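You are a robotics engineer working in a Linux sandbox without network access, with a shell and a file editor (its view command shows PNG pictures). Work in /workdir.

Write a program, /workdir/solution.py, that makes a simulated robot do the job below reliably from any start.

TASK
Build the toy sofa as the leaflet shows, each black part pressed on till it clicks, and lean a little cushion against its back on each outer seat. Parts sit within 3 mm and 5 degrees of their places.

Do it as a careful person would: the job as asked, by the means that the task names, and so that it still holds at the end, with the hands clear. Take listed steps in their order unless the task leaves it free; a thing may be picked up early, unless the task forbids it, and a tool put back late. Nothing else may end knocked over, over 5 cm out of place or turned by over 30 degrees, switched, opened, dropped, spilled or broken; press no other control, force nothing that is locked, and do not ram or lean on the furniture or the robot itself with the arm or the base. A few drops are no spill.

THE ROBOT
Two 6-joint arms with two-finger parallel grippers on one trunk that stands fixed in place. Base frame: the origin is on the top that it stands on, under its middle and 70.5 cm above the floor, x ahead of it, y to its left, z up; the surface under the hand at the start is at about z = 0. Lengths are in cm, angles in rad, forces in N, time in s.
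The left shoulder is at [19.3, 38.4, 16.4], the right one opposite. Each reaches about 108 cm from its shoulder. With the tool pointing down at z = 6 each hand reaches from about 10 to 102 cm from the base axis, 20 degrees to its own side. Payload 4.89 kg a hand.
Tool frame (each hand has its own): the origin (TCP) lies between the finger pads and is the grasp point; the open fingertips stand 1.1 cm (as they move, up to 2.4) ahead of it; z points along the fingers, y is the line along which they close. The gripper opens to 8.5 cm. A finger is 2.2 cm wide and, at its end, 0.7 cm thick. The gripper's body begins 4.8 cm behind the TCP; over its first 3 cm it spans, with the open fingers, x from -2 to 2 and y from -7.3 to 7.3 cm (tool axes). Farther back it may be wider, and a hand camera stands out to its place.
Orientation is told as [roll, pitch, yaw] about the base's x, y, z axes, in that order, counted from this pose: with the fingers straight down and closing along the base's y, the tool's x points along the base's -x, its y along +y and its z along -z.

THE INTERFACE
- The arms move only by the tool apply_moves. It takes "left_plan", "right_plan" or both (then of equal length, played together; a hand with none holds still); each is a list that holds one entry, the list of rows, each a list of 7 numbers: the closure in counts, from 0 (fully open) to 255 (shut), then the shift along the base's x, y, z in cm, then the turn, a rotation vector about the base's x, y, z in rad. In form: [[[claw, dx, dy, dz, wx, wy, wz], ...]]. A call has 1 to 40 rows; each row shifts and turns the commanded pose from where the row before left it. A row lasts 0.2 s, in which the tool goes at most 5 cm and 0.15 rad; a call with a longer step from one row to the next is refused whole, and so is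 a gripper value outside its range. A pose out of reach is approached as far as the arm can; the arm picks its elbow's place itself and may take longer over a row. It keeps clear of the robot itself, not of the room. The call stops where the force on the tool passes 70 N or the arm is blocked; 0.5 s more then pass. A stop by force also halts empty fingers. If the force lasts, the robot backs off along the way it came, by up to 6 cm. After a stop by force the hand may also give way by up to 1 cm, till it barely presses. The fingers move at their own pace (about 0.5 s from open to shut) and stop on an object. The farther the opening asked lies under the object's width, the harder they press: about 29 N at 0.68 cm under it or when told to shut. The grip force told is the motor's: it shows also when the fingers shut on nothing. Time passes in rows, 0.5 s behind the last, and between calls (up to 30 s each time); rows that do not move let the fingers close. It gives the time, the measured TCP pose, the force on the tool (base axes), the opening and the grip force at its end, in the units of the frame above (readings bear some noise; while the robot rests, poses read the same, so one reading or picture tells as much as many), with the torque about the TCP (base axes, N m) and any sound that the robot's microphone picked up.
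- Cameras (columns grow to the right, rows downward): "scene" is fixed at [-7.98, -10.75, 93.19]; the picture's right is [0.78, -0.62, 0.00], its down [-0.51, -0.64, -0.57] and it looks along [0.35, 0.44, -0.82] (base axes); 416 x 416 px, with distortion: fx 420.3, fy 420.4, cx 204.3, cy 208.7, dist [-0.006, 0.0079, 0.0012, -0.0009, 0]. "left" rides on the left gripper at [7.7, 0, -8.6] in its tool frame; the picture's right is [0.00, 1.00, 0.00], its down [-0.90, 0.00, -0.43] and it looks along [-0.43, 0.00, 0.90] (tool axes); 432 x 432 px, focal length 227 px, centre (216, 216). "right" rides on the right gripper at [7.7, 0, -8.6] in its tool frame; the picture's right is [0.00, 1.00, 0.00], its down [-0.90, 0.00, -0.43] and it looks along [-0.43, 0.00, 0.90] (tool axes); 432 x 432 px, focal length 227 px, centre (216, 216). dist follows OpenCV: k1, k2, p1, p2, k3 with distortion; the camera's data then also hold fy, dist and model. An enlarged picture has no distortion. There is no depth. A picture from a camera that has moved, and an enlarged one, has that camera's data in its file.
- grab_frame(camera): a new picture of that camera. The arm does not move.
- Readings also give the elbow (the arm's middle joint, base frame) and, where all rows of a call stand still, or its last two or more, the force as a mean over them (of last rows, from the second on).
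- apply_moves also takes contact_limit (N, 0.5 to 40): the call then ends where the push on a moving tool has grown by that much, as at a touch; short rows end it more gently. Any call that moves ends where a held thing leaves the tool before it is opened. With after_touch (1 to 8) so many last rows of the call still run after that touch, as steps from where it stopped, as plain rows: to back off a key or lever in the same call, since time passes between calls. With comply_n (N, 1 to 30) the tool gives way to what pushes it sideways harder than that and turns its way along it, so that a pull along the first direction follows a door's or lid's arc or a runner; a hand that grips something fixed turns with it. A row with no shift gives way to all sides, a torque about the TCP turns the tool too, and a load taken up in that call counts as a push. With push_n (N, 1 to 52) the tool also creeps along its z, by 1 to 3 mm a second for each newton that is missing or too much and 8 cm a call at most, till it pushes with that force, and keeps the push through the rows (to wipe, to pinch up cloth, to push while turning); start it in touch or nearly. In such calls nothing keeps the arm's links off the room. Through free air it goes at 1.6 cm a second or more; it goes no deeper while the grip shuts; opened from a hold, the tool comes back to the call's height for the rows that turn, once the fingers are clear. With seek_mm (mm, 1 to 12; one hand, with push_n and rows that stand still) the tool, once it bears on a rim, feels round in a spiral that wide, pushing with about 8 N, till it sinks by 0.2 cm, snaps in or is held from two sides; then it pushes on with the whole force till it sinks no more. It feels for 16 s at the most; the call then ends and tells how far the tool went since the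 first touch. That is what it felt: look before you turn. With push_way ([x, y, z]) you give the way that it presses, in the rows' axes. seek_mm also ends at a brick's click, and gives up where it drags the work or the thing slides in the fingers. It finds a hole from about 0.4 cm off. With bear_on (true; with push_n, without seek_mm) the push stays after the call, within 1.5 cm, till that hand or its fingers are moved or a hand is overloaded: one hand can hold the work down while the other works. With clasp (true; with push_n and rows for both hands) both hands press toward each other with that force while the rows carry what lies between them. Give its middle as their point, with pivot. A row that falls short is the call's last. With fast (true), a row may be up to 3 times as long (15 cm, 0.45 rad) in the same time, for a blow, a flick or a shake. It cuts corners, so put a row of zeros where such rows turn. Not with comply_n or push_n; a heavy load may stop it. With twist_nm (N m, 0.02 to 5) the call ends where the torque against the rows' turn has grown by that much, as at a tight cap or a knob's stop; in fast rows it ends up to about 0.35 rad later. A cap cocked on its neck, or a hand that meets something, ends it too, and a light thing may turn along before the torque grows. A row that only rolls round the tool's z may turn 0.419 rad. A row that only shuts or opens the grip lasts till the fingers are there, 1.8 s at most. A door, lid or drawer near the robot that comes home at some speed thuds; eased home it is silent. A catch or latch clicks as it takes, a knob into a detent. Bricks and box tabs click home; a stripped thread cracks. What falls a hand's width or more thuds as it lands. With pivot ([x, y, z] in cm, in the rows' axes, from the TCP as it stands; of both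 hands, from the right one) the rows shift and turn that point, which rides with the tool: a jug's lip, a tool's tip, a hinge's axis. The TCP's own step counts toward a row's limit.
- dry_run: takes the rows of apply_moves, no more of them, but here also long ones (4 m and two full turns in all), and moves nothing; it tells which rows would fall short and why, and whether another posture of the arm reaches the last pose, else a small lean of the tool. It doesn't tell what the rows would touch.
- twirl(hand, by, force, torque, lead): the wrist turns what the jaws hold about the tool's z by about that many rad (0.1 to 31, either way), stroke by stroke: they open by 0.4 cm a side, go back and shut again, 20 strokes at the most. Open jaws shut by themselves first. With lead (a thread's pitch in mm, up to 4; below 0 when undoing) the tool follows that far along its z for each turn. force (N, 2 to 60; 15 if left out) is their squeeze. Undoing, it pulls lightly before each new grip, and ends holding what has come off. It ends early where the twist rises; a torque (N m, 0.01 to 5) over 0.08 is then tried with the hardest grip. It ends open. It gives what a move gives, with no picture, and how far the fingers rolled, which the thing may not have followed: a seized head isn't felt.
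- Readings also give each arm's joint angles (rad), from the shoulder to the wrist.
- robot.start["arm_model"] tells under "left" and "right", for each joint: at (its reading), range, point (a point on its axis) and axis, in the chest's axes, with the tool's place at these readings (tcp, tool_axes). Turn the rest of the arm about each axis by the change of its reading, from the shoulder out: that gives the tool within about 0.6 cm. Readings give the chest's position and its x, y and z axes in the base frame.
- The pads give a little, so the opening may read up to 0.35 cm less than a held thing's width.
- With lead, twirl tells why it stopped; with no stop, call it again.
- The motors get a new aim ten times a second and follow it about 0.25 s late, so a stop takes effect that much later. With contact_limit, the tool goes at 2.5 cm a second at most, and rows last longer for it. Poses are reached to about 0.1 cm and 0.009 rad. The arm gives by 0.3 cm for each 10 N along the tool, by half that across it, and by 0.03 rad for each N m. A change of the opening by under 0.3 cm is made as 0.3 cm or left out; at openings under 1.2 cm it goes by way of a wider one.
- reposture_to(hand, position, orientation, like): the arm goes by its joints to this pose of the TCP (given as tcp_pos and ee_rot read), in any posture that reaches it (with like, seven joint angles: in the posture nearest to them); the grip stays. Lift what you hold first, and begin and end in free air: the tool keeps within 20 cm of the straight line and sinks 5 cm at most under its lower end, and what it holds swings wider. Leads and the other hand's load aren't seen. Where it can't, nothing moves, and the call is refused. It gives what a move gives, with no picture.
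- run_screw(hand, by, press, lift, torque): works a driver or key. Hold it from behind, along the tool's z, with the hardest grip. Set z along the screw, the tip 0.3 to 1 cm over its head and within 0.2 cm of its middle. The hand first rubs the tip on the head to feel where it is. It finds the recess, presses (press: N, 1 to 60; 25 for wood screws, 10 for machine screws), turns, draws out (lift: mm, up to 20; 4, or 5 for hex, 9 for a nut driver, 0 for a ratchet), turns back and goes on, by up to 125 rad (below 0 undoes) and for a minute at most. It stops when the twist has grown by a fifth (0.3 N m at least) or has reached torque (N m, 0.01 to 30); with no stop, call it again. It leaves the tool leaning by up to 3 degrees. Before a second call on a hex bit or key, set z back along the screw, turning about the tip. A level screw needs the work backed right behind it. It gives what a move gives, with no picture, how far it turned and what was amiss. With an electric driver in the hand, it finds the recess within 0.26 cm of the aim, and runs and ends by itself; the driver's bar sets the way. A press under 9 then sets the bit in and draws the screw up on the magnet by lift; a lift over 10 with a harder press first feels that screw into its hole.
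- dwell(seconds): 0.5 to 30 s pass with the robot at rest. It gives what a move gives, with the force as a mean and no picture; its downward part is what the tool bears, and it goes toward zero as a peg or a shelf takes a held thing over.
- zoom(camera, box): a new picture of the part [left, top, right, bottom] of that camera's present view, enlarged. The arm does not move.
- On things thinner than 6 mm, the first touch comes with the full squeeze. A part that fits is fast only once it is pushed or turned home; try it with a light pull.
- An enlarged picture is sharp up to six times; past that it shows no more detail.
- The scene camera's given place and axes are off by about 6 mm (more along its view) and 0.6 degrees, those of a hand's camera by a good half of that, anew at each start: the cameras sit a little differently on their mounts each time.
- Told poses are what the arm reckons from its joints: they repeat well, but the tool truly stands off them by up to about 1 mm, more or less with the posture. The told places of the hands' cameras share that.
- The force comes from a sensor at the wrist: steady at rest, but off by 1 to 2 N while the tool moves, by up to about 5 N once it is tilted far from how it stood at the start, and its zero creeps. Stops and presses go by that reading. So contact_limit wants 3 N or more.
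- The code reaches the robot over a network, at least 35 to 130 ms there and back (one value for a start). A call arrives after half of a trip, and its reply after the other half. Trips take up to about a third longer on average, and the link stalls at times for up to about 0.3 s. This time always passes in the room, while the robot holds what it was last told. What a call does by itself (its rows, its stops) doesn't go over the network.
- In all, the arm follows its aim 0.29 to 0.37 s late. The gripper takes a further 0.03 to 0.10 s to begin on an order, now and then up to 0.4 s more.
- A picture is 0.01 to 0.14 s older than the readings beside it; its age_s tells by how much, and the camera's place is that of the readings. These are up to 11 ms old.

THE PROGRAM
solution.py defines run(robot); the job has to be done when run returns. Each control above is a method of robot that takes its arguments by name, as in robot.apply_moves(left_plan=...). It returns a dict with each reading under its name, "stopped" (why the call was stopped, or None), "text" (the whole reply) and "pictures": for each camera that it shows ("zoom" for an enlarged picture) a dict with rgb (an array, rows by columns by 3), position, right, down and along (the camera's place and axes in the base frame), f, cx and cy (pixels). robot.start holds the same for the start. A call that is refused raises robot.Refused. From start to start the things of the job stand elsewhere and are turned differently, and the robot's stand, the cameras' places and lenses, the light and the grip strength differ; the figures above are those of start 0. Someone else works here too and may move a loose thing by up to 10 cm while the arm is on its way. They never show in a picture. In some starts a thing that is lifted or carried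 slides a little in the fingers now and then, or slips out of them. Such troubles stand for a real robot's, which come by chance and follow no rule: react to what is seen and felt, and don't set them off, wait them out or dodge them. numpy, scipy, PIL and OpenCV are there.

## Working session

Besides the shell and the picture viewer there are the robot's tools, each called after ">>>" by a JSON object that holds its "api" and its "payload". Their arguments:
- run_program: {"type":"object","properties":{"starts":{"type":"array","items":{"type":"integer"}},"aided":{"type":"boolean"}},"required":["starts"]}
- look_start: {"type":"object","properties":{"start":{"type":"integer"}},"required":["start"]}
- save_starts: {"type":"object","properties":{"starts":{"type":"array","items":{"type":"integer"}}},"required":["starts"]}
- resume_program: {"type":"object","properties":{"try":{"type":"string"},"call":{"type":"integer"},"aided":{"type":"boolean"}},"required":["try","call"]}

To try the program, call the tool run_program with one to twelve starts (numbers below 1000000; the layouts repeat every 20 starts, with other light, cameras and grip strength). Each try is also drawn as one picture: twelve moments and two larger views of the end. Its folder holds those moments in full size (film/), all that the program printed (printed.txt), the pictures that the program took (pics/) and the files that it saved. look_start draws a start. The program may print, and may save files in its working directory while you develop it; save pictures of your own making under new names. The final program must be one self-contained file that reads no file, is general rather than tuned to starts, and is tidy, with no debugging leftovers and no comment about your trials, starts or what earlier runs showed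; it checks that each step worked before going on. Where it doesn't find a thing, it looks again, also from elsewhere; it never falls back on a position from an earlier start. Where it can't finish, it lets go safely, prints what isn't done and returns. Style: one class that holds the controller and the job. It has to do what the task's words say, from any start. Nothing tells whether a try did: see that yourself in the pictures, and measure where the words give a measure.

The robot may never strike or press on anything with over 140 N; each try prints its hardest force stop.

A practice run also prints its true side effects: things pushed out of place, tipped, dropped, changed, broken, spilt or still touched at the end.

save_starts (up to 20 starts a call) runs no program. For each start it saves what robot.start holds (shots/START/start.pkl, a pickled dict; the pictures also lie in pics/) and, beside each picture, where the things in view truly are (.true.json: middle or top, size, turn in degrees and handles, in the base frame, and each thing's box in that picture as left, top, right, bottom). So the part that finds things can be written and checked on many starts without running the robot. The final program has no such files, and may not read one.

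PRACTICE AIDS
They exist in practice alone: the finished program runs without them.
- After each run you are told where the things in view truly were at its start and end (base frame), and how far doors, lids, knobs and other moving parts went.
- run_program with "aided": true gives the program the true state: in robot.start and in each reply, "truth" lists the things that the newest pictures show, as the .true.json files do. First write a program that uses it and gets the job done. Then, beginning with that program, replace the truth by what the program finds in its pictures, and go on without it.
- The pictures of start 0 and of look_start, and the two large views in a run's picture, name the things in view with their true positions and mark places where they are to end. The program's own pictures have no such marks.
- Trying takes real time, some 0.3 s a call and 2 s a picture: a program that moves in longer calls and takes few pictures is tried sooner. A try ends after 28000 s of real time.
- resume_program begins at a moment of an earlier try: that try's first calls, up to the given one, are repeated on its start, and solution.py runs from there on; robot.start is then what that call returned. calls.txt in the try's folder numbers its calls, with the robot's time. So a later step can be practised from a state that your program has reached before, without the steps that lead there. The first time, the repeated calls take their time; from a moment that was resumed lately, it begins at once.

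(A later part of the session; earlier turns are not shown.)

>>> {"api": "run_program", "payload": {"starts": [1,3,4,5,6,7,8,9,10], "aided": true}}

```text
start 1: the program ran to its end; ended at 136 s after 91 calls; force stops 0; side effects: none; picture: runs/006_start1/film.png
truly, at the start (base frame, cm): toy sofa frame middle [24.3, -1.2, 1.8], turned -135.0 degrees; toy cushion middle [42.5, -18.5, 2.8], turned -90.0 degrees; toy cushion middle [42.5, -25.9, 2.8], turned -90.0 degrees; toy sofa seat middle [18.4, -23.6, 1.5], turned -86.0 degrees; toy sofa seat middle [27.1, -20.8, 1.5], turned -89.0 degrees; toy sofa seat middle [35.8, -23.6, 1.5], turned -92.0 degrees; toy sofa arm middle [23.0, 34.8, 1.6], turned 85.0 degrees; toy sofa arm middle [20.8, 20.3, 2.8], turned -99.0 degrees; toy sofa back middle [29.3, 28.9, 4.2], turned -89.0 degrees; toy head roll middle [20.4, 26.0, 1.7], turned 43.0 degrees; toy sofa leaflet middle [59.0, -8.7, 13.3], turned -91.0 degrees; green and orange spiky ball middle [52.9, 31.9, 5.9], turned 11.0 degrees; grey plush raccoon middle [66.9, 27.6, 9.0]; teal fish ball middle [42.8, 33.4, 5.2], turned -90.0 degrees; pink and blue spiky ball middle [48.5, 41.9, 5.9], turned 13.0 degrees; red plush dog middle [66.7, 45.6, 10.3]
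truly, at the end (base frame, cm): toy sofa frame middle [24.3, -1.2, 1.8], turned -135.0 degrees; toy cushion middle [42.5, -18.5, 2.8], turned -90.0 degrees; toy cushion middle [42.5, -25.9, 2.8], turned -90.0 degrees; toy sofa seat middle [18.4, -23.6, 1.5], turned -86.0 degrees; toy sofa seat middle [27.1, -20.8, 1.5], turned -89.0 degrees; toy sofa seat middle [35.8, -23.6, 1.5], turned -92.0 degrees; toy sofa arm middle [23.0, 34.8, 1.6], turned 85.0 degrees; toy sofa arm middle [20.8, 20.3, 2.8], turned -99.0 degrees; toy sofa back middle [29.3, 28.9, 4.2], turned -89.0 degrees; toy head roll middle [20.4, 26.0, 1.7], turned 43.0 degrees; yellow stacking ring middle [45.0, -37.5, 6.1], turned -90.0 degrees; shape sorter lid middle [41.3, -56.5, 8.9], turned to -0.0 degrees (shut 0.0, open 115.0); orange stacking ring middle [45.0, -37.5, 4.3], turned -90.0 degrees; red stacking ring middle [45.0, -37.5, 2.5], turned -90.0 degrees; ring stacker middle [45.0, -37.5, 7.2], turned -90.0 degrees; green stacking ring middle [31.5, -36.5, 0.9], turned -90.0 degrees
truly, parts that move: shape sorter lid turns from 0 (shut) to 115 (open) degrees: -0 at the start, -0 to -0 on the way, -0 at the end
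[] 10

start 3: the program ran to its end; ended at 138 s after 89 calls; force stops 0; side effects: none; picture: runs/006_start3/film.png
truly, at the start (base frame, cm): toy sofa frame middle [30.8, -0.3, 1.8], turned -90.0 degrees; toy cushion middle [43.4, -18.0, 2.8], turned -91.0 degrees; toy cushion middle [43.3, -25.4, 2.8], turned -91.0 degrees; toy sofa seat middle [20.6, -24.9, 1.5], turned 91.0 degrees; toy sofa seat middle [27.9, -20.1, 1.5], turned -90.0 degrees; toy sofa seat middle [37.3, -24.9, 1.5], turned -80.0 degrees; toy sofa back middle [29.1, 31.0, 4.2], turned -93.0 degrees; toy head roll middle [21.4, 26.6, 1.7], turned 178.0 degrees; grey plush raccoon middle [66.9, 27.6, 9.0]; green and orange spiky ball middle [52.9, 31.9, 5.9], turned 11.0 degrees; teal fish ball middle [42.8, 33.4, 5.2], turned -90.0 degrees; clear scalloped dish middle [48.1, 35.8, 1.5], turned -90.0 degrees; pink and blue spiky ball middle [48.5, 41.9, 5.9], turned 13.0 degrees; yellow stacking ring middle [45.0, -37.5, 6.1], turned -90.0 degrees; toy sofa leaflet middle [61.5, -6.2, 13.3], turned -88.0 degrees; orange stacking ring middle [45.0, -37.5, 4.3], turned -90.0 degrees
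truly, at the end (base frame, cm): toy sofa frame middle [30.8, -0.3, 1.8], turned -90.0 degrees; toy cushion middle [43.4, -18.0, 2.8], turned -91.0 degrees; toy cushion middle [43.3, -25.4, 2.8], turned -91.0 degrees; toy sofa seat middle [20.6, -24.9, 1.5], turned 91.0 degrees; toy sofa seat middle [27.9, -20.1, 1.5], turned -90.0 degrees; toy sofa seat middle [37.3, -24.9, 1.5], turned -80.0 degrees; toy sofa arm middle [16.0, 9.9, 1.1], turned 178.0 degrees; toy sofa arm middle [4.7, 12.5, 1.1], turned -126.0 degrees; toy sofa back middle [29.1, 31.0, 4.2], turned -93.0 degrees; toy head roll middle [21.4, 26.6, 1.7], turned 178.0 degrees; yellow stacking ring middle [45.0, -37.5, 6.1], turned -90.0 degrees; shape sorter lid middle [41.3, -56.5, 8.9], turned to -0.0 degrees (shut 0.0, open 115.0); orange stacking ring middle [45.0, -37.5, 4.3], turned -90.0 degrees; red stacking ring middle [45.0, -37.5, 2.5], turned -90.0 degrees; ring stacker middle [45.0, -37.5, 7.2], turned -90.0 degrees; green stacking ring middle [31.5, -36.5, 0.9], turned -90.0 degrees
truly, parts that move: shape sorter lid turns from 0 (shut) to 115 (open) degrees: -0 at the start, -0 to -0 on the way, -0 at the end
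[] 10

start 4: the program ran to its end; ended at 124 s after 88 calls; force stops 0; side effects: none; picture: runs/006_start4/film.png
truly, at the start (base frame, cm): toy sofa frame middle [37.0, -1.6, 1.8], turned -151.0 degrees; toy cushion middle [47.1, -17.4, 2.8], turned -89.0 degrees; toy cushion middle [47.2, -24.8, 2.8], turned -89.0 degrees; toy sofa seat middle [23.1, -22.8, 1.5], turned -85.0 degrees; toy sofa seat middle [31.8, -19.9, 1.5], turned -88.0 degrees; toy sofa seat middle [40.5, -22.6, 1.5], turned -91.0 degrees; toy sofa arm middle [22.3, 29.5, 1.6], turned 178.0 degrees; toy sofa arm middle [26.7, 16.9, 2.8], turned -87.0 degrees; toy sofa back middle [33.2, 27.1, 4.2], turned -77.0 degrees; toy head roll middle [27.9, 24.1, 1.7], turned -5.0 degrees; yellow stacking ring middle [50.0, -37.5, 6.1], turned -90.0 degrees; grey plush raccoon middle [71.9, 27.6, 9.0]; green and orange spiky ball middle [57.9, 31.9, 5.9], turned 11.0 degrees; toy sofa leaflet middle [65.2, -7.8, 13.3], turned -90.0 degrees; orange stacking ring middle [50.0, -37.5, 4.3], turned -90.0 degrees; teal fish ball middle [47.8, 33.4, 5.2], turned -90.0 degrees
truly, at the end (base frame, cm): toy sofa frame middle [37.0, -1.6, 1.8], turned -151.0 degrees; toy cushion middle [47.1, -17.4, 2.8], turned -89.0 degrees; toy cushion middle [47.2, -24.8, 2.8], turned -89.0 degrees; toy sofa seat middle [23.1, -22.8, 1.5], turned -85.0 degrees; toy sofa seat middle [31.8, -19.9, 1.5], turned -88.0 degrees; toy sofa seat middle [40.5, -22.6, 1.5], turned -91.0 degrees; toy sofa arm middle [22.3, 29.5, 1.6], turned 178.0 degrees; toy sofa arm middle [26.7, 16.9, 2.8], turned -87.0 degrees; toy sofa back middle [33.2, 27.1, 4.2], turned -77.0 degrees; toy head roll middle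 [27.9, 24.1, 1.7], turned -5.0 degrees; tray of sofa arms middle [28.3, 26.0, 0.7], turned -77.0 degrees; teal fish ball middle [47.8, 33.4, 5.2], turned -90.0 degrees; clear scalloped dish middle [53.1, 35.8, 1.5], turned -90.0 degrees; pink and blue spiky ball middle [53.5, 41.9, 5.9], turned 13.0 degrees; green and orange spiky ball middle [57.9, 31.9, 5.9], turned 11.0 degrees; top grey drawer middle [7.4, 23.6, -13.8], slid to 0.0 (shut 0.0, open 29.6)
truly, parts that move: left birch drawer slides from 0 (shut) to 304 (open) mm: 0 at the start, 0 to 0 on the way, 0 at the end; shape sorter lid turns from 0 (shut) to 115 (open) degrees: -0 at the start, -0 to -0 on the way, -0 at the end; top grey drawer slides from 0 (shut) to 296 (open) mm: 0 at the start, 0 to 0 on the way, 0 at the end
[] 10

start 5: the program ran to its end; ended at 137 s after 89 calls; force stops 0; side effects: none; picture: runs/006_start5/film.png
truly, at the start (base frame, cm): toy sofa frame middle [31.8, 6.9, 1.8], turned -102.0 degrees; toy cushion middle [47.5, -13.5, 2.8], turned -90.0 degrees; toy cushion middle [47.5, -20.9, 2.8], turned -90.0 degrees; toy sofa seat middle [23.4, -18.6, 1.5], turned -86.0 degrees; toy sofa seat middle [32.1, -15.8, 1.5], turned -89.0 degrees; toy sofa seat middle [40.8, -18.6, 1.5], turned -92.0 degrees; toy sofa arm middle [24.7, 44.1, 1.6], turned 104.0 degrees; toy sofa arm middle [16.8, 15.4, 1.1], turned 77.0 degrees; toy sofa back middle [34.7, 34.5, 4.2], turned -88.0 degrees; toy head roll middle [27.6, 37.2, 1.7], turned -16.0 degrees; toy sofa leaflet middle [65.4, -3.4, 13.3], turned -86.0 degrees; red plush dog middle [71.7, 50.6, 10.3]; grey plush raccoon middle [71.9, 32.6, 9.0]; green and orange spiky ball middle [57.9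, 36.9, 5.9], turned 11.0 degrees; pink and blue spiky ball middle [53.5, 46.9, 5.9], turned 13.0 degrees; teal fish ball middle [47.8, 38.4, 5.2], turned -90.0 degrees
truly, at the end (base frame, cm): toy sofa frame middle [31.8, 6.9, 1.8], turned -102.0 degrees; toy cushion middle [47.5, -13.5, 2.8], turned -90.0 degrees; toy cushion middle [47.5, -20.9, 2.8], turned -90.0 degrees; toy sofa seat middle [23.4, -18.6, 1.5], turned -86.0 degrees; toy sofa seat middle [32.1, -15.8, 1.5], turned -89.0 degrees; toy sofa seat middle [40.8, -18.6, 1.5], turned -92.0 degrees; toy sofa arm middle [24.7, 44.1, 1.6], turned 104.0 degrees; toy sofa arm middle [16.8, 15.4, 1.1], turned 77.0 degrees; toy sofa back middle [34.7, 34.5, 4.2], turned -88.0 degrees; toy head roll middle [27.6, 37.2, 1.7], turned -16.0 degrees; shape sorter lid middle [46.3, -51.5, 8.9], turned to -0.0 degrees (shut 0.0, open 115.0); yellow stacking ring middle [50.0, -32.5, 6.1], turned -90.0 degrees; orange stacking ring middle [50.0, -32.5, 4.3], turned -90.0 degrees; red cube block middle [33.0, -44.0, 1.6], turned -90.0 degrees; green stacking ring middle [36.5, -31.5, 0.9], turned -90.0 degrees; blue stacking ring middle [28.5, -37.0, 0.9], turned -90.0 degrees
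truly, parts that move: left birch drawer slides from 0 (shut) to 304 (open) mm: 0 at the start, 0 to 0 on the way, 0 at the end; shape sorter lid turns from 0 (shut) to 115 (open) degrees: -0 at the start, -0 to -0 on the way, -0 at the end; top grey drawer slides from 0 (shut) to 296 (open) mm: 0 at the start, 0 to 0 on the way, 0 at the end
[] 10

start 6: the program ran to its end; ended at 140 s after 90 calls; force stops 0; side effects: none; picture: runs/006_start6/film.png
truly, at the start (base frame, cm): toy sofa frame middle [36.8, 2.7, 1.8], turned -35.0 degrees; toy cushion middle [47.5, -18.5, 2.8], turned -90.0 degrees; toy cushion middle [47.5, -25.9, 2.8], turned -90.0 degrees; toy sofa seat middle [23.8, -24.6, 1.5], turned -96.0 degrees; toy sofa seat middle [32.8, -18.8, 1.5], turned -11.0 degrees; toy sofa seat middle [40.8, -23.6, 1.5], turned -92.0 degrees; toy sofa arm middle [25.5, 37.4, 2.8], turned -80.0 degrees; toy sofa back middle [34.5, 29.3, 4.2], turned -88.0 degrees; toy sofa leaflet middle [62.4, -8.5, 13.3], turned -90.0 degrees; red plush dog middle [71.7, 45.6, 10.3]; grey plush raccoon middle [71.9, 27.6, 9.0]; green and orange spiky ball middle [57.9, 31.9, 5.9], turned 11.0 degrees; pink and blue spiky ball middle [53.5, 41.9, 5.9], turned 13.0 degrees; teal fish ball middle [47.8, 33.4, 5.2], turned -90.0 degrees; yellow stacking ring middle [50.0, -37.5, 6.1], turned -90.0 degrees; clear scalloped dish middle [53.1, 35.8, 1.5], turned -90.0 degrees
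truly, at the end (base frame, cm): toy sofa frame middle [36.8, 2.7, 1.8], turned -35.0 degrees; toy cushion middle [47.5, -18.5, 2.8], turned -90.0 degrees; toy cushion middle [47.5, -25.9, 2.8], turned -90.0 degrees; toy sofa seat middle [23.8, -24.6, 1.5], turned -96.0 degrees; toy sofa seat middle [32.8, -18.8, 1.5], turned -11.0 degrees; toy sofa seat middle [40.8, -23.6, 1.5], turned -92.0 degrees; toy sofa arm middle [25.5, 37.4, 2.8], turned -80.0 degrees; toy sofa arm middle [24.9, 19.7, 1.6], turned 172.0 degrees; toy sofa back middle [34.5, 29.3, 4.2], turned -88.0 degrees; toy head roll middle [27.9, 31.5, 1.7], turned -65.0 degrees; yellow stacking ring middle [50.0, -37.5, 6.1], turned -90.0 degrees; shape sorter lid middle [46.3, -56.5, 8.9], turned to -0.0 degrees (shut 0.0, open 115.0); orange stacking ring middle [50.0, -37.5, 4.3], turned -90.0 degrees; green stacking ring middle [36.5, -36.5, 0.9], turned -90.0 degrees; red stacking ring middle [50.0, -37.5, 2.5], turned -90.0 degrees; blue stacking ring middle [28.5, -42.0, 0.9], turned -90.0 degrees
truly, parts that move: left birch drawer slides from 0 (shut) to 304 (open) mm: 0 at the start, 0 to 0 on the way, 0 at the end; shape sorter lid turns from 0 (shut) to 115 (open) degrees: -0 at the start, -0 to -0 on the way, -0 at the end; top grey drawer slides from 0 (shut) to 296 (open) mm: 0 at the start, 0 to 0 on the way, 0 at the end
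[] 10

start 7: the program ran to its end; ended at 139 s after 100 calls; force stops 0; side effects: none; picture: runs/006_start7/film.png
truly, at the start (base frame, cm): toy sofa frame middle [32.1, 42.7, 1.8], turned 2.0 degrees; toy cushion middle [41.3, 24.8, 2.8], turned -85.0 degrees; toy cushion middle [42.0, 17.4, 2.8], turned -85.0 degrees; toy sofa seat middle [17.8, 17.5, 1.5], turned -81.0 degrees; toy sofa seat middle [26.2, 21.1, 1.5], turned -84.0 degrees; toy sofa seat middle [35.1, 19.1, 1.5], turned -87.0 degrees; toy sofa arm middle [19.6, 80.6, 2.8], turned -79.0 degrees; toy sofa arm middle [9.4, 58.4, 1.1], turned 156.0 degrees; toy sofa back middle [28.6, 72.6, 4.2], turned -87.0 degrees; toy head roll middle [22.2, 71.7, 1.7], turned 45.0 degrees; yellow stacking ring middle [45.0, 2.5, 6.1], turned -90.0 degrees; orange stacking ring middle [45.0, 2.5, 4.3], turned -90.0 degrees; red stacking ring middle [45.0, 2.5, 2.5], turned -90.0 degrees; ring stacker middle [45.0, 2.5, 7.2], turned -90.0 degrees; shape sorter lid middle [41.3, -16.5, 8.9], turned to -0.0 degrees (shut 0.0, open 115.0); pink and blue spiky ball middle [48.5, 81.9, 5.9], turned 13.0 degrees
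truly, at the end (base frame, cm): toy sofa frame middle [32.1, 42.7, 1.8], turned 2.0 degrees; toy cushion middle [41.3, 24.8, 2.8], turned -85.0 degrees; toy cushion middle [42.0, 17.4, 2.8], turned -85.0 degrees; toy sofa seat middle [17.8, 17.5, 1.5], turned -81.0 degrees; toy sofa seat middle [26.2, 21.1, 1.5], turned -84.0 degrees; toy sofa arm middle [19.6, 80.6, 2.8], turned -79.0 degrees; toy sofa arm middle [9.4, 58.4, 1.1], turned 156.0 degrees; toy sofa back middle [28.6, 72.6, 4.2], turned -87.0 degrees; toy head roll middle [22.2, 71.7, 1.7], turned 45.0 degrees; small spray bottle trigger middle [46.9, -56.0, 18.0], turned to -0.0 degrees (shut 0.0, open 20.0); music box crank middle [47.1, -43.8, 10.7], turned to -0.0 degrees (shut 0.0, open 360.0); music box drum middle [47.1, -37.3, 6.5], turned to -0.0 degrees (shut 0.0, open 360.0); shape sorter lid middle [41.3, -16.5, 8.9], turned to -0.0 degrees (shut 0.0, open 115.0); music box middle [46.0, -38.0, 3.9], turned -90.0 degrees; small spray bottle middle [47.5, -59.0, 11.2], turned -78.0 degrees; toy glockenspiel middle [25.0, -42.0, 1.3], turned -90.0 degrees
truly, parts that move: shape sorter lid turns from 0 (shut) to 115 (open) degrees: -0 at the start, -0 to -0 on the way, -0 at the end; music box drum turns from 0 (shut) to 360 (open) degrees: -0 at the start, -0 to -0 on the way, -0 at the end; music box crank turns from 0 (shut) to 360 (open) degrees: -0 at the start, -0 to -0 on the way, -0 at the end; left birch drawer slides from 0 (shut) to 304 (open) mm: 0 at the start, 0 to 0 on the way, 0 at the end; top grey drawer slides from 0 (shut) to 296 (open) mm: 0 at the start, 0 to 0 on the way, 0 at the end; small spray bottle trigger turns from 0 (shut) to 20 (open) degrees: -0 at the start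, -0 to -0 on the way, -0 at the end
[] 10

start 8: the program ran to its end; ended at 144 s after 93 calls; force stops 0; side effects: none; picture: runs/006_start8/film.png
truly, at the start (base frame, cm): toy sofa frame middle [27.4, 0.4, 1.8], turned -162.0 degrees; toy cushion middle [42.5, -18.5, 2.8], turned -90.0 degrees; toy cushion middle [42.5, -25.9, 2.8], turned -90.0 degrees; toy sofa seat middle [18.4, -23.6, 1.5], turned -86.0 degrees; toy sofa seat middle [27.1, -20.8, 1.5], turned -89.0 degrees; toy sofa seat middle [35.8, -23.6, 1.5], turned -92.0 degrees; toy sofa arm middle [24.9, 38.4, 1.6], turned 157.0 degrees; toy sofa arm middle [-1.8, 12.4, 1.1], turned -19.0 degrees; toy sofa back middle [30.5, 29.5, 4.2], turned -87.0 degrees; toy head roll middle [21.5, 29.1, 1.7], turned -73.0 degrees; red plush dog middle [66.7, 45.6, 10.3]; grey plush raccoon middle [66.9, 27.6, 9.0]; green and orange spiky ball middle [52.9, 31.9, 5.9], turned 11.0 degrees; toy sofa leaflet middle [60.8, -7.2, 13.3], turned -91.0 degrees; pink and blue spiky ball middle [48.5, 41.9, 5.9], turned 13.0 degrees; teal fish ball middle [42.8, 33.4, 5.2], turned -90.0 degrees
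truly, at the end (base frame, cm): toy sofa frame middle [27.4, 0.4, 1.8], turned -162.0 degrees; toy cushion middle [42.5, -18.5, 2.8], turned -90.0 degrees; toy cushion middle [42.5, -25.9, 2.8], turned -90.0 degrees; toy sofa seat middle [18.4, -23.6, 1.5], turned -86.0 degrees; toy sofa seat middle [27.1, -20.8, 1.5], turned -89.0 degrees; toy sofa seat middle [35.8, -23.6, 1.5], turned -92.0 degrees; toy sofa arm middle [24.9, 38.4, 1.6], turned 157.0 degrees; toy sofa arm middle [-1.8, 12.4, 1.1], turned -19.0 degrees; toy sofa back middle [30.5, 29.5, 4.2], turned -87.0 degrees; toy head roll middle [21.5, 29.1, 1.7], turned -73.0 degrees; yellow stacking ring middle [45.0, -37.5, 6.1], turned -90.0 degrees; shape sorter lid middle [41.3, -56.5, 8.9], turned to -0.0 degrees (shut 0.0, open 115.0); orange stacking ring middle [45.0, -37.5, 4.3], turned -90.0 degrees; red stacking ring middle [45.0, -37.5, 2.5], turned -90.0 degrees; ring stacker middle [45.0, -37.5, 7.2], turned -90.0 degrees; green stacking ring middle [31.5, -36.5, 0.9], turned -90.0 degrees
truly, parts that move: shape sorter lid turns from 0 (shut) to 115 (open) degrees: -0 at the start, -0 to -0 on the way, -0 at the end
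[] 10

start 9: the program ran to its end; ended at 148 s after 89 calls; force stops 0; side effects: none; picture: runs/006_start9/film.png
truly, at the start (base frame, cm): toy sofa frame middle [31.9, 5.8, 1.8], turned 88.0 degrees; toy cushion middle [47.0, -11.5, 2.8], turned -87.0 degrees; toy cushion middle [47.4, -18.9, 2.8], turned -87.0 degrees; toy sofa seat middle [23.6, -20.6, 1.5], turned 179.0 degrees; toy sofa seat middle [31.7, -14.7, 1.5], turned -86.0 degrees; toy sofa seat middle [40.6, -17.0, 1.5], turned -89.0 degrees; toy sofa arm middle [22.1, 42.0, 1.6], turned 32.0 degrees; toy sofa arm middle [25.1, 26.0, 1.6], turned -95.0 degrees; toy sofa back middle [34.0, 34.4, 4.2], turned -82.0 degrees; toy head roll middle [25.1, 33.1, 1.7], turned -68.0 degrees; red plush dog middle [71.7, 50.6, 10.3]; pink and blue spiky ball middle [53.6, 46.9, 5.9], turned 13.0 degrees; green and orange spiky ball middle [57.9, 36.9, 5.9], turned 11.0 degrees; grey plush raccoon middle [72.0, 32.6, 9.0]; toy sofa leaflet middle [64.9, -1.3, 13.3], turned -87.0 degrees; teal fish ball middle [47.8, 38.4, 5.2], turned -90.0 degrees
truly, at the end (base frame, cm): toy sofa frame middle [31.9, 5.8, 1.8], turned 88.0 degrees; toy cushion middle [47.0, -11.5, 2.8], turned -87.0 degrees; toy cushion middle [47.4, -18.9, 2.8], turned -87.0 degrees; toy sofa seat middle [23.6, -20.6, 1.5], turned 179.0 degrees; toy sofa seat middle [31.7, -14.7, 1.5], turned -86.0 degrees; toy sofa seat middle [40.6, -17.0, 1.5], turned -89.0 degrees; toy sofa arm middle [22.1, 42.0, 1.6], turned 32.0 degrees; toy sofa arm middle [25.1, 26.0, 1.6], turned -95.0 degrees; toy sofa back middle [34.0, 34.4, 4.2], turned -82.0 degrees; toy head roll middle [25.1, 33.1, 1.7], turned -68.0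 degrees; shape sorter lid middle [46.3, -51.5, 8.9], turned to -0.0 degrees (shut 0.0, open 115.0); yellow stacking ring middle [50.0, -32.5, 6.1], turned -90.0 degrees; orange stacking ring middle [50.0, -32.5, 4.3], turned -90.0 degrees; red cube block middle [33.0, -44.0, 1.6], turned -90.0 degrees; green stacking ring middle [36.5, -31.5, 0.9], turned -90.0 degrees; blue stacking ring middle [28.5, -37.0, 0.9], turned -90.0 degrees
truly, parts that move: shape sorter lid turns from 0 (shut) to 115 (open) degrees: -0 at the start, -0 to -0 on the way, -0 at the end
[] 10

start 10: the program ran to its end; ended at 142 s after 90 calls; force stops 0; side effects: none; picture: runs/006_start10/film.png
truly, at the start (base frame, cm): toy sofa frame middle [26.4, 3.0, 1.8], turned -169.0 degrees; toy cushion middle [42.3, -16.9, 2.8], turned -95.0 degrees; toy cushion middle [41.6, -24.2, 2.8], turned -95.0 degrees; toy sofa seat middle [17.8, -19.7, 1.5], turned -91.0 degrees; toy sofa seat middle [26.8, -17.7, 1.5], turned -94.0 degrees; toy sofa seat middle [35.2, -21.3, 1.5], turned -97.0 degrees; toy sofa arm middle [20.5, 19.7, 1.6], turned 32.0 degrees; toy sofa arm middle [12.5, 25.8, 2.3], turned 175.0 degrees; toy sofa back middle [28.0, 27.5, 4.2], turned -90.0 degrees; toy head roll middle [19.0, 27.5, 1.7], turned -76.0 degrees; grey plush raccoon middle [66.9, 27.6, 9.0]; red plush dog middle [66.7, 45.6, 10.3]; toy sofa leaflet middle [58.4, -8.1, 13.3], turned -92.0 degrees; green and orange spiky ball middle [52.9, 31.9, 5.9], turned 11.0 degrees; pink and blue spiky ball middle [48.5, 41.9, 5.9], turned 13.0 degrees; teal fish ball middle [42.8, 33.4, 5.2], turned -90.0 degrees
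truly, at the end (base frame, cm): toy sofa frame middle [26.4, 3.0, 1.8], turned -169.0 degrees; toy cushion middle [42.3, -16.9, 2.8], turned -95.0 degrees; toy cushion middle [41.6, -24.2, 2.8], turned -95.0 degrees; toy sofa seat middle [17.8, -19.7, 1.5], turned -91.0 degrees; toy sofa seat middle [26.8, -17.7, 1.5], turned -94.0 degrees; toy sofa seat middle [35.2, -21.3, 1.5], turned -97.0 degrees; toy sofa arm middle [20.5, 19.7, 1.6], turned 32.0 degrees; toy sofa arm middle [12.5, 25.8, 2.3], turned 175.0 degrees; toy sofa back middle [28.0, 27.5, 4.2], turned -90.0 degrees; toy head roll middle [19.0, 27.5, 1.7], turned -76.0 degrees; yellow stacking ring middle [45.0, -37.5, 6.1], turned -90.0 degrees; shape sorter lid middle [41.3, -56.5, 8.9], turned to -0.0 degrees (shut 0.0, open 115.0); orange stacking ring middle [45.0, -37.5, 4.3], turned -90.0 degrees; red stacking ring middle [45.0, -37.5, 2.5], turned -90.0 degrees; ring stacker middle [45.0, -37.5, 7.2], turned -90.0 degrees; green stacking ring middle [31.5, -36.5, 0.9], turned -90.0 degrees
truly, parts that move: shape sorter lid turns from 0 (shut) to 115 (open) degrees: -0 at the start, -0 to -0 on the way, -0 at the end; top grey drawer slides from 0 (shut) to 296 (open) mm: 0 at the start, 0 to 0 on the way, 0 at the end
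[] 10
```

>>> {"api": "run_program", "payload": {"starts": [11,12,13,14,15,16,17,18,19], "aided": true}}

```text
start 11: the program ran to its end; ended at 135 s after 90 calls; force stops 0; side effects: none; picture: runs/007_start11/film.png
truly, at the start (base frame, cm): toy sofa frame middle [35.4, 2.6, 1.8], turned -14.0 degrees; toy cushion middle [48.1, -13.5, 2.8], turned -94.0 degrees; toy cushion middle [47.6, -20.8, 2.8], turned -94.0 degrees; toy sofa seat middle [24.0, -19.0, 1.5], turned -162.0 degrees; toy sofa seat middle [32.5, -14.7, 1.5], turned -93.0 degrees; toy sofa seat middle [41.1, -19.5, 1.5], turned -156.0 degrees; toy sofa arm middle [28.0, 43.7, 1.6], turned 140.0 degrees; toy sofa arm middle [26.7, 15.0, 1.1], turned -86.0 degrees; toy sofa back middle [33.1, 36.1, 4.2], turned -96.0 degrees; toy head roll middle [25.7, 36.4, 1.7], turned -3.0 degrees; toy sofa leaflet middle [64.0, -1.2, 13.3], turned -89.0 degrees; pink and blue spiky ball middle [53.6, 46.9, 5.9], turned 13.0 degrees; green and orange spiky ball middle [57.9, 36.9, 5.9], turned 11.0 degrees; teal fish ball middle [47.8, 38.4, 5.2], turned -90.0 degrees; red plush dog middle [71.7, 50.6, 10.3]; clear scalloped dish middle [53.1, 40.8, 1.5], turned -90.0 degrees
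truly, at the end (base frame, cm): toy sofa frame middle [35.4, 2.6, 1.8], turned -14.0 degrees; toy cushion middle [48.1, -13.5, 2.8], turned -94.0 degrees; toy cushion middle [47.6, -20.8, 2.8], turned -94.0 degrees; toy sofa seat middle [24.0, -19.0, 1.5], turned -162.0 degrees; toy sofa seat middle [32.5, -14.7, 1.5], turned -93.0 degrees; toy sofa seat middle [41.1, -19.5, 1.5], turned -156.0 degrees; toy sofa arm middle [28.0, 43.7, 1.6], turned 140.0 degrees; toy sofa arm middle [26.7, 15.0, 1.1], turned -86.0 degrees; toy sofa back middle [33.1, 36.1, 4.2], turned -96.0 degrees; toy head roll middle [25.7, 36.4, 1.7], turned -3.0 degrees; shape sorter lid middle [46.3, -51.5, 8.9], turned to -0.0 degrees (shut 0.0, open 115.0); yellow stacking ring middle [50.0, -32.5, 6.1], turned -90.0 degrees; orange stacking ring middle [50.0, -32.5, 4.3], turned -90.0 degrees; red cube block middle [33.0, -44.0, 1.6], turned -90.0 degrees; green stacking ring middle [36.5, -31.5, 0.9], turned -90.0 degrees; blue stacking ring middle [28.5, -37.0, 0.9], turned -90.0 degrees
truly, parts that move: shape sorter lid turns from 0 (shut) to 115 (open) degrees: -0 at the start, -0 to -0 on the way, -0 at the end
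[] 10

start 12: the program ran to its end; ended at 152 s after 98 calls; force stops 0; side effects: none; picture: runs/007_start12/film.png
truly, at the start (base frame, cm): toy sofa frame middle [35.7, 26.4, 1.8], turned -9.0 degrees; toy cushion middle [47.0, 7.2, 2.8], turned -90.0 degrees; toy cushion middle [47.0, -0.2, 2.8], turned -90.0 degrees; toy sofa seat middle [22.9, 2.1, 1.5], turned -86.0 degrees; toy sofa seat middle [31.6, 4.9, 1.5], turned -89.0 degrees; toy sofa seat middle [40.3, 2.1, 1.5], turned -92.0 degrees; toy sofa arm middle [23.2, 68.8, 1.1], turned -93.0 degrees; toy sofa arm middle [18.9, 33.4, 1.1], turned -94.0 degrees; toy sofa back middle [33.0, 51.9, 4.2], turned -87.0 degrees; toy head roll middle [25.2, 55.0, 1.7], turned 95.0 degrees; tray of sofa seats middle [34.5, 3.5, 0.8], turned -90.0 degrees; yellow stacking ring middle [50.0, -12.5, 6.1], turned -90.0 degrees; orange stacking ring middle [50.0, -12.5, 4.3], turned -90.0 degrees; green stacking ring middle [36.5, -11.5, 0.9], turned -90.0 degrees; red stacking ring middle [50.0, -12.5, 2.5], turned -90.0 degrees; ring stacker middle [50.0, -12.5, 7.2], turned -90.0 degrees
truly, at the end (base frame, cm): toy sofa frame middle [35.7, 26.4, 1.8], turned -9.0 degrees; toy cushion middle [47.0, 7.2, 2.8], turned -90.0 degrees; toy cushion middle [47.0, -0.2, 2.8], turned -90.0 degrees; toy sofa seat middle [22.9, 2.1, 1.5], turned -86.0 degrees; toy sofa seat middle [31.6, 4.9, 1.5], turned -89.0 degrees; toy sofa seat middle [40.3, 2.1, 1.5], turned -92.0 degrees; toy sofa arm middle [23.2, 68.8, 1.1], turned -93.0 degrees; toy sofa arm middle [18.9, 33.4, 1.1], turned -94.0 degrees; toy sofa back middle [33.0, 51.9, 4.2], turned -87.0 degrees; toy head roll middle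 [25.2, 55.0, 1.7], turned 95.0 degrees; shape sorter lid middle [46.3, -31.5, 8.9], turned to -0.0 degrees (shut 0.0, open 115.0); yellow triangle block middle [33.5, -34.3, 1.9], turned -56.0 degrees; green hexagon block middle [30.8, -39.9, 1.9], turned -39.0 degrees; shape sorter box middle [46.5, -31.5, 4.3], turned -90.0 degrees; music box crank middle [52.1, -58.8, 10.7], turned to -0.0 degrees (shut 0.0, open 360.0); blue cylinder block middle [30.8, -29.3, 1.9], turned -73.0 degrees
truly, parts that move: shape sorter lid turns from 0 (shut) to 115 (open) degrees: -0 at the start, -0 to -0 on the way, -0 at the end; left birch drawer slides from 0 (shut) to 304 (open) mm: 0 at the start, 0 to 0 on the way, 0 at the end; music box drum turns from 0 (shut) to 360 (open) degrees: -0 at the start, -0 to -0 on the way, -0 at the end; top grey drawer slides from 0 (shut) to 296 (open) mm: 0 at the start, 0 to 0 on the way, 0 at the end; music box crank turns from 0 (shut) to 360 (open) degrees: -0 at the start, -0 to -0 on the way, -0 at the end
[] 10

start 13: the program ran to its end; ended at 139 s after 89 calls; force stops 0; side effects: none; picture: runs/007_start13/film.png
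truly, at the start (base frame, cm): toy sofa frame middle [34.9, 5.7, 1.8], turned 8.0 degrees; toy cushion middle [46.9, -8.5, 2.8], turned -82.0 degrees; toy cushion middle [48.0, -15.8, 2.8], turned -82.0 degrees; toy sofa seat middle [23.8, -17.1, 1.5], turned -78.0 degrees; toy sofa seat middle [32.0, -13.0, 1.5], turned -81.0 degrees; toy sofa seat middle [41.0, -14.5, 1.5], turned -84.0 degrees; toy sofa arm middle [29.5, 39.4, 1.6], turned -56.0 degrees; toy sofa arm middle [23.8, 25.5, 1.6], turned -16.0 degrees; toy sofa back middle [34.8, 32.6, 4.2], turned -94.0 degrees; toy head roll middle [28.0, 31.9, 1.7], turned 6.0 degrees; toy sofa leaflet middle [65.7, -2.5, 13.3], turned -87.0 degrees; green and orange spiky ball middle [57.9, 36.9, 5.9], turned 11.0 degrees; grey plush raccoon middle [72.0, 32.6, 9.0]; pink and blue spiky ball middle [53.6, 46.9, 5.9], turned 13.0 degrees; red plush dog middle [71.7, 50.6, 10.3]; teal fish ball middle [47.8, 38.4, 5.2], turned -90.0 degrees
truly, at the end (base frame, cm): toy sofa frame middle [34.9, 5.7, 1.8], turned 8.0 degrees; toy cushion middle [46.9, -8.5, 2.8], turned -82.0 degrees; toy cushion middle [48.0, -15.8, 2.8], turned -82.0 degrees; toy sofa seat middle [23.8, -17.1, 1.5], turned -78.0 degrees; toy sofa seat middle [32.0, -13.0, 1.5], turned -81.0 degrees; toy sofa seat middle [41.0, -14.5, 1.5], turned -84.0 degrees; toy sofa arm middle [29.5, 39.4, 1.6], turned -56.0 degrees; toy sofa arm middle [23.8, 25.5, 1.6], turned -16.0 degrees; toy sofa back middle [34.8, 32.6, 4.2], turned -94.0 degrees; toy head roll middle [28.0, 31.9, 1.7], turned 6.0 degrees; shape sorter lid middle [46.3, -51.5, 8.9], turned to -0.0 degrees (shut 0.0, open 115.0); yellow stacking ring middle [50.0, -32.5, 6.1],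 turned -90.0 degrees; orange stacking ring middle [50.0, -32.5, 4.3], turned -90.0 degrees; red cube block middle [33.0, -44.0, 1.6], turned -90.0 degrees; green stacking ring middle [36.5, -31.5, 0.9], turned -90.0 degrees; blue stacking ring middle [28.5, -37.0, 0.9], turned -90.0 degrees
truly, parts that move: shape sorter lid turns from 0 (shut) to 115 (open) degrees: -0 at the start, -0 to -0 on the way, -0 at the end
[] 10

start 14: the program ran to its end; ended at 157 s after 97 calls; force stops 0; side effects: none; picture: runs/007_start14/film.png
truly, at the start (base frame, cm): toy sofa frame middle [34.2, 42.4, 1.8], turned 0.0 degrees; toy cushion middle [48.7, 27.4, 2.8], turned -91.0 degrees; toy cushion middle [48.6, 20.0, 2.8], turned -91.0 degrees; toy sofa seat middle [24.5, 22.7, 1.5], turned -87.0 degrees; toy sofa seat middle [33.3, 25.3, 1.5], turned -90.0 degrees; toy sofa seat middle [41.9, 22.4, 1.5], turned -93.0 degrees; toy sofa arm middle [16.4, 78.5, 2.3], turned 0.0 degrees; toy sofa arm middle [18.9, 53.4, 1.1], turned -156.0 degrees; toy sofa back middle [33.4, 74.5, 4.2], turned 92.0 degrees; toy head roll middle [27.2, 72.7, 1.7], turned 137.0 degrees; yellow stacking ring middle [50.0, 7.5, 6.1], turned -90.0 degrees; orange stacking ring middle [50.0, 7.5, 4.3], turned -90.0 degrees; red stacking ring middle [50.0, 7.5, 2.5], turned -90.0 degrees; ring stacker middle [50.0, 7.5, 7.2], turned -90.0 degrees; shape sorter lid middle [46.3, -11.5, 8.9], turned to -0.0 degrees (shut 0.0, open 115.0); green stacking ring middle [36.5, 8.5, 0.9], turned -90.0 degrees
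truly, at the end (base frame, cm): toy sofa frame middle [34.2, 42.4, 1.8], turned 0.0 degrees; toy cushion middle [48.7, 27.4, 2.8], turned -91.0 degrees; toy cushion middle [48.6, 20.0, 2.8], turned -91.0 degrees; toy sofa seat middle [24.5, 22.7, 1.5], turned -87.0 degrees; toy sofa seat middle [33.3, 25.3, 1.5], turned -90.0 degrees; toy sofa seat middle [41.9, 22.4, 1.5], turned -93.0 degrees; toy sofa arm middle [16.4, 78.5, 2.3], turned 0.0 degrees; toy sofa arm middle [18.9, 53.4, 1.1], turned -156.0 degrees; toy sofa back middle [33.4, 74.5, 4.2], turned 92.0 degrees; toy head roll middle [27.2, 72.7, 1.7], turned 137.0 degrees; small spray bottle trigger middle [51.9, -51.0, 18.0], turned to -0.0 degrees (shut 0.0, open 20.0); music box crank middle [52.1, -38.9, 10.7], turned to -0.0 degrees (shut 0.0, open 360.0); music box drum middle [52.1, -32.3, 6.5], turned to -0.0 degrees (shut 0.0, open 360.0); small spray bottle middle [52.5, -54.0, 11.2], turned -78.0 degrees; toy glockenspiel middle [30.0, -37.0, 1.3], turned -90.0 degrees; music box middle [51.0, -33.0, 3.9], turned -90.0 degrees
truly, parts that move: shape sorter lid turns from 0 (shut) to 115 (open) degrees: -0 at the start, -0 to -0 on the way, -0 at the end; music box drum turns from 0 (shut) to 360 (open) degrees: -0 at the start, -0 to -0 on the way, -0 at the end; music box crank turns from 0 (shut) to 360 (open) degrees: -0 at the start, -0 to -0 on the way, -0 at the end; small spray bottle trigger turns from 0 (shut) to 20 (open) degrees: -0 at the start, -0 to -0 on the way, -0 at the end
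[] 10

start 15: the program ran to its end; ended at 145 s after 90 calls; force stops 0; side effects: none; picture: runs/007_start15/film.png
truly, at the start (base frame, cm): toy sofa frame middle [27.4, -3.9, 1.8], turned -168.0 degrees; toy cushion middle [41.4, -18.0, 2.8], turned -89.0 degrees; toy cushion middle [41.5, -25.4, 2.8], turned -89.0 degrees; toy sofa seat middle [26.0, -20.6, 1.5], turned -88.0 degrees; toy sofa seat middle [35.0, -25.0, 1.5], turned 30.0 degrees; toy sofa arm middle [22.1, 38.4, 2.8], turned 85.0 degrees; toy sofa arm middle [21.9, 17.4, 1.6], turned 147.0 degrees; toy sofa back middle [28.6, 25.8, 4.2], turned -97.0 degrees; toy head roll middle [23.1, 23.7, 1.7], turned 10.0 degrees; grey plush raccoon middle [66.9, 27.6, 9.0]; red plush dog middle [66.7, 45.6, 10.3]; green and orange spiky ball middle [52.9, 31.9, 5.9], turned 11.0 degrees; pink and blue spiky ball middle [48.5, 41.9, 5.9], turned 13.0 degrees; teal fish ball middle [42.8, 33.4, 5.2], turned -90.0 degrees; clear scalloped dish middle [48.1, 35.8, 1.5], turned -90.0 degrees; toy sofa leaflet middle [59.2, -9.2, 13.3], turned -89.0 degrees
truly, at the end (base frame, cm): toy sofa frame middle [27.4, -3.9, 1.8], turned -168.0 degrees; toy cushion middle [41.4, -18.0, 2.8], turned -89.0 degrees; toy cushion middle [41.5, -25.4, 2.8], turned -89.0 degrees; toy sofa seat middle [17.4, -23.5, 1.5], turned -85.0 degrees; toy sofa seat middle [26.0, -20.6, 1.5], turned -88.0 degrees; toy sofa seat middle [35.0, -25.0, 1.5], turned 30.0 degrees; toy sofa arm middle [22.1, 38.4, 2.8], turned 85.0 degrees; toy sofa arm middle [21.9, 17.4, 1.6], turned 147.0 degrees; toy sofa back middle [28.6, 25.8, 4.2], turned -97.0 degrees; toy head roll middle [23.1, 23.7, 1.7],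 turned 10.0 degrees; yellow stacking ring middle [45.0, -37.5, 6.1], turned -90.0 degrees; shape sorter lid middle [41.3, -56.5, 8.9], turned to -0.0 degrees (shut 0.0, open 115.0); orange stacking ring middle [45.0, -37.5, 4.3], turned -90.0 degrees; red stacking ring middle [45.0, -37.5, 2.5], turned -90.0 degrees; ring stacker middle [45.0, -37.5, 7.2], turned -90.0 degrees; green stacking ring middle [31.5, -36.5, 0.9], turned -90.0 degrees
truly, parts that move: left birch drawer slides from 0 (shut) to 304 (open) mm: 0 at the start, 0 to 0 on the way, 0 at the end; shape sorter lid turns from 0 (shut) to 115 (open) degrees: -0 at the start, -0 to -0 on the way, -0 at the end; top grey drawer slides from 0 (shut) to 296 (open) mm: 0 at the start, 0 to 0 on the way, 0 at the end
[] 10

start 16: the program ran to its end; ended at 142 s after 90 calls; force stops 0; side effects: none; picture: runs/007_start16/film.png
truly, at the start (base frame, cm): toy sofa frame middle [29.0, 1.4, 1.8], turned 167.0 degrees; toy cushion middle [47.5, -13.5, 2.8], turned -90.0 degrees; toy cushion middle [47.5, -20.9, 2.8], turned -90.0 degrees; toy sofa seat middle [24.2, -21.3, 1.5], turned 176.0 degrees; toy sofa seat middle [32.1, -15.8, 1.5], turned -89.0 degrees; toy sofa seat middle [40.8, -18.6, 1.5], turned -92.0 degrees; toy sofa arm middle [21.9, 13.8, 1.1], turned 166.0 degrees; toy sofa arm middle [23.9, 42.7, 1.6], turned -14.0 degrees; toy sofa back middle [33.9, 33.1, 4.2], turned -93.0 degrees; toy head roll middle [24.9, 33.6, 1.7], turned -79.0 degrees; green and orange spiky ball middle [57.9, 36.9, 5.9], turned 11.0 degrees; teal fish ball middle [47.8, 38.4, 5.2], turned -90.0 degrees; grey plush raccoon middle [71.9, 32.6, 9.0]; pink and blue spiky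 ball middle [53.5, 46.9, 5.9], turned 13.0 degrees; clear scalloped dish middle [53.1, 40.8, 1.5], turned -90.0 degrees; toy sofa leaflet middle [64.6, -2.3, 13.3], turned -94.0 degrees
truly, at the end (base frame, cm): toy sofa frame middle [29.0, 1.4, 1.8], turned 167.0 degrees; toy cushion middle [47.5, -13.5, 2.8], turned -90.0 degrees; toy cushion middle [47.5, -20.9, 2.8], turned -90.0 degrees; toy sofa seat middle [24.2, -21.3, 1.5], turned 176.0 degrees; toy sofa seat middle [32.1, -15.8, 1.5], turned -89.0 degrees; toy sofa seat middle [40.8, -18.6, 1.5], turned -92.0 degrees; toy sofa arm middle [21.9, 13.8, 1.1], turned 166.0 degrees; toy sofa arm middle [23.9, 42.7, 1.6], turned -14.0 degrees; toy sofa back middle [33.9, 33.1, 4.2], turned -93.0 degrees; toy head roll middle [24.9, 33.6, 1.7], turned -79.0 degrees; shape sorter lid middle [46.3, -51.5, 8.9], turned to -0.0 degrees (shut 0.0, open 115.0); yellow stacking ring middle [50.0, -32.5, 6.1], turned -90.0 degrees; orange stacking ring middle [50.0, -32.5, 4.3], turned -90.0 degrees; red cube block middle [33.0, -44.0, 1.6], turned -90.0 degrees; green stacking ring middle [36.5, -31.5, 0.9], turned -90.0 degrees; blue stacking ring middle [28.5, -37.0, 0.9], turned -90.0 degrees
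truly, parts that move: shape sorter lid turns from 0 (shut) to 115 (open) degrees: -0 at the start, -0 to -0 on the way, -0 at the end
[] 10

start 17: the program ran to its end; ended at 161 s after 99 calls; force stops 0; side effects: none; picture: runs/007_start17/film.png
truly, at the start (base frame, cm): toy sofa frame middle [24.8, 39.9, 1.8], turned -73.0 degrees; toy cushion middle [42.5, 21.5, 2.8], turned -90.0 degrees; toy cushion middle [42.5, 14.1, 2.8], turned -90.0 degrees; toy sofa seat middle [18.4, 16.4, 1.5], turned -86.0 degrees; toy sofa seat middle [27.1, 19.2, 1.5], turned -89.0 degrees; toy sofa seat middle [35.8, 16.4, 1.5], turned -92.0 degrees; toy sofa arm middle [11.9, 79.4, 2.3], turned -165.0 degrees; toy sofa arm middle [21.3, 76.8, 1.6], turned -124.0 degrees; toy sofa back middle [28.3, 70.7, 4.2], turned -87.0 degrees; toy head roll middle [23.0, 69.2, 1.7], turned -13.0 degrees; grey plush raccoon middle [67.0, 67.6, 9.0]; green and orange spiky ball middle [52.9, 71.9, 5.9], turned 11.0 degrees; yellow stacking ring middle [45.0, 2.5, 6.1], turned -90.0 degrees; teal fish ball middle [42.8, 73.4, 5.2], turned -90.0 degrees; orange stacking ring middle [45.0, 2.5, 4.3], turned -90.0 degrees; toy sofa leaflet middle [62.1, 33.6, 13.3], turned -88.0 degrees
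truly, at the end (base frame, cm): toy sofa frame middle [24.8, 39.9, 1.8], turned -73.0 degrees; toy cushion middle [42.5, 21.5, 2.8], turned -90.0 degrees; toy cushion middle [42.5, 14.1, 2.8], turned -90.0 degrees; toy sofa seat middle [18.4, 16.4, 1.5], turned -86.0 degrees; toy sofa seat middle [27.1, 19.2, 1.5], turned -89.0 degrees; toy sofa arm middle [11.9, 79.4, 2.3], turned -165.0 degrees; toy sofa arm middle [21.3, 76.8, 1.6], turned -124.0 degrees; toy sofa back middle [28.3, 70.7, 4.2], turned -87.0 degrees; toy head roll middle [23.0, 69.2, 1.7], turned -13.0 degrees; small spray bottle trigger middle [46.9, -56.0, 18.0], turned to -0.0 degrees (shut 0.0, open 20.0); music box crank middle [47.1, -43.9, 10.7], turned to -0.0 degrees (shut 0.0, open 360.0); music box drum middle [47.1, -37.3, 6.5], turned to -0.0 degrees (shut 0.0, open 360.0); shape sorter lid middle [41.3, -16.5, 8.9], turned to -0.0 degrees (shut 0.0, open 115.0); music box middle [46.0, -38.0, 3.9], turned -90.0 degrees; small spray bottle middle [47.5, -59.0, 11.2], turned -78.0 degrees; toy glockenspiel middle [25.0, -42.0, 1.3], turned -90.0 degrees
truly, parts that move: shape sorter lid turns from 0 (shut) to 115 (open) degrees: -0 at the start, -0 to -0 on the way, -0 at the end; music box drum turns from 0 (shut) to 360 (open) degrees: -0 at the start, -0 to -0 on the way, -0 at the end; music box crank turns from 0 (shut) to 360 (open) degrees: -0 at the start, -0 to -0 on the way, -0 at the end; left birch drawer slides from 0 (shut) to 304 (open) mm: 0 at the start, 0 to 0 on the way, 0 at the end; top grey drawer slides from 0 (shut) to 296 (open) mm: 0 at the start, 0 to 0 on the way, 0 at the end; small spray bottle trigger turns from 0 (shut) to 20 (open) degrees: -0 at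 the start, -0 to -0 on the way, -0 at the end
[] 10

start 18: the program ran to its end; ended at 139 s after 91 calls; force stops 0; side effects: none; picture: runs/007_start18/film.png
truly, at the start (base frame, cm): toy sofa frame middle [36.4, 5.5, 1.8], turned 175.0 degrees; toy cushion middle [47.9, -13.0, 2.8], turned -99.0 degrees; toy cushion middle [46.8, -20.3, 2.8], turned -99.0 degrees; toy sofa seat middle [23.5, -16.2, 1.5], turned 83.0 degrees; toy sofa seat middle [32.4, -12.8, 1.5], turned -98.0 degrees; toy sofa seat middle [40.5, -17.0, 1.5], turned -101.0 degrees; toy sofa arm middle [22.8, 29.5, 1.6], turned 171.0 degrees; toy sofa arm middle [10.1, 19.3, 1.1], turned -10.0 degrees; toy sofa back middle [34.8, 30.7, 4.2], turned 91.0 degrees; toy head roll middle [28.0, 32.9, 1.7], turned 78.0 degrees; toy sofa leaflet middle [64.7, -2.9, 13.3], turned -87.0 degrees; green and orange spiky ball middle [57.9, 36.9, 5.9], turned 11.0 degrees; teal fish ball middle [47.8, 38.4, 5.2], turned -90.0 degrees; grey plush raccoon middle [72.0, 32.6, 9.0]; pink and blue spiky ball middle [53.6, 46.9, 5.9], turned 13.0 degrees; clear scalloped dish middle [53.1, 40.8, 1.5], turned -90.0 degrees
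truly, at the end (base frame, cm): toy sofa frame middle [36.4, 5.5, 1.8], turned 175.0 degrees; toy cushion middle [47.9, -13.0, 2.8], turned -99.0 degrees; toy cushion middle [46.8, -20.3, 2.8], turned -99.0 degrees; toy sofa seat middle [23.5, -16.2, 1.5], turned 83.0 degrees; toy sofa seat middle [32.4, -12.8, 1.5], turned -98.0 degrees; toy sofa seat middle [40.5, -17.0, 1.5], turned -101.0 degrees; toy sofa arm middle [22.8, 29.5, 1.6], turned 171.0 degrees; toy sofa arm middle [10.1, 19.3, 1.1], turned -10.0 degrees; toy sofa back middle [34.8, 30.7, 4.2], turned 91.0 degrees; toy head roll middle [28.0, 32.9, 1.7], turned 78.0 degrees; shape sorter lid middle [46.3, -51.5, 8.9], turned to -0.0 degrees (shut 0.0, open 115.0); yellow stacking ring middle [50.0, -32.5, 6.1], turned -90.0 degrees; orange stacking ring middle [50.0, -32.5, 4.3], turned -90.0 degrees; red cube block middle [33.0, -44.0, 1.6], turned -90.0 degrees; green stacking ring middle [36.5, -31.5, 0.9], turned -90.0 degrees; blue stacking ring middle [28.5, -37.0, 0.9], turned -90.0 degrees
truly, parts that move: left birch drawer slides from 0 (shut) to 304 (open) mm: 0 at the start, 0 to 0 on the way, 0 at the end; shape sorter lid turns from 0 (shut) to 115 (open) degrees: -0 at the start, -0 to -0 on the way, -0 at the end; top grey drawer slides from 0 (shut) to 296 (open) mm: 0 at the start, 0 to 0 on the way, 0 at the end
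[] 10

start 19: the program ran to its end; ended at 128 s after 92 calls; force stops 0; side effects: none; picture: runs/007_start19/film.png
truly, at the start (base frame, cm): toy sofa frame middle [32.7, -1.7, 1.8], turned 20.0 degrees; toy cushion middle [41.9, -18.6, 2.8], turned -90.0 degrees; toy cushion middle [42.0, -26.0, 2.8], turned -90.0 degrees; toy sofa seat middle [17.9, -23.7, 1.5], turned -86.0 degrees; toy sofa seat middle [26.4, -18.8, 1.5], turned -162.0 degrees; toy sofa seat middle [35.3, -23.7, 1.5], turned -92.0 degrees; toy sofa arm middle [23.6, 35.6, 1.6], turned -31.0 degrees; toy sofa arm middle [11.7, 11.4, 1.1], turned -90.0 degrees; toy sofa back middle [30.4, 27.3, 4.2], turned -92.0 degrees; toy head roll middle [23.4, 23.8, 1.7], turned -34.0 degrees; grey plush raccoon middle [66.9, 27.6, 9.0]; toy sofa leaflet middle [61.7, -7.8, 13.3], turned -89.0 degrees; green and orange spiky ball middle [52.9, 31.9, 5.9], turned 11.0 degrees; red plush dog middle [66.7, 45.6, 10.3]; yellow stacking ring middle [45.0, -37.5, 6.1], turned -90.0 degrees; pink and blue spiky ball middle [48.5, 41.9, 5.9], turned 13.0 degrees
truly, at the end (base frame, cm): toy sofa frame middle [32.7, -1.7, 1.8], turned 20.0 degrees; toy cushion middle [41.9, -18.6, 2.8], turned -90.0 degrees; toy cushion middle [42.0, -26.0, 2.8], turned -90.0 degrees; toy sofa seat middle [17.9, -23.7, 1.5], turned -86.0 degrees; toy sofa seat middle [26.4, -18.8, 1.5], turned -162.0 degrees; toy sofa seat middle [35.3, -23.7, 1.5], turned -92.0 degrees; toy sofa arm middle [23.6, 35.6, 1.6], turned -31.0 degrees; toy sofa arm middle [11.7, 11.4, 1.1], turned -90.0 degrees; toy sofa back middle [30.4, 27.3, 4.2], turned -92.0 degrees; toy head roll middle [23.4, 23.8, 1.7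], turned -34.0 degrees; yellow stacking ring middle [45.0, -37.5, 6.1], turned -90.0 degrees; shape sorter lid middle [41.3, -56.5, 8.9], turned to -0.0 degrees (shut 0.0, open 115.0); orange stacking ring middle [45.0, -37.5, 4.3], turned -90.0 degrees; red stacking ring middle [45.0, -37.5, 2.5], turned -90.0 degrees; ring stacker middle [45.0, -37.5, 7.2], turned -90.0 degrees; green stacking ring middle [31.5, -36.5, 0.9], turned -90.0 degrees
truly, parts that move: shape sorter lid turns from 0 (shut) to 115 (open) degrees: -0 at the start, -0 to -0 on the way, -0 at the end
[] 10
```

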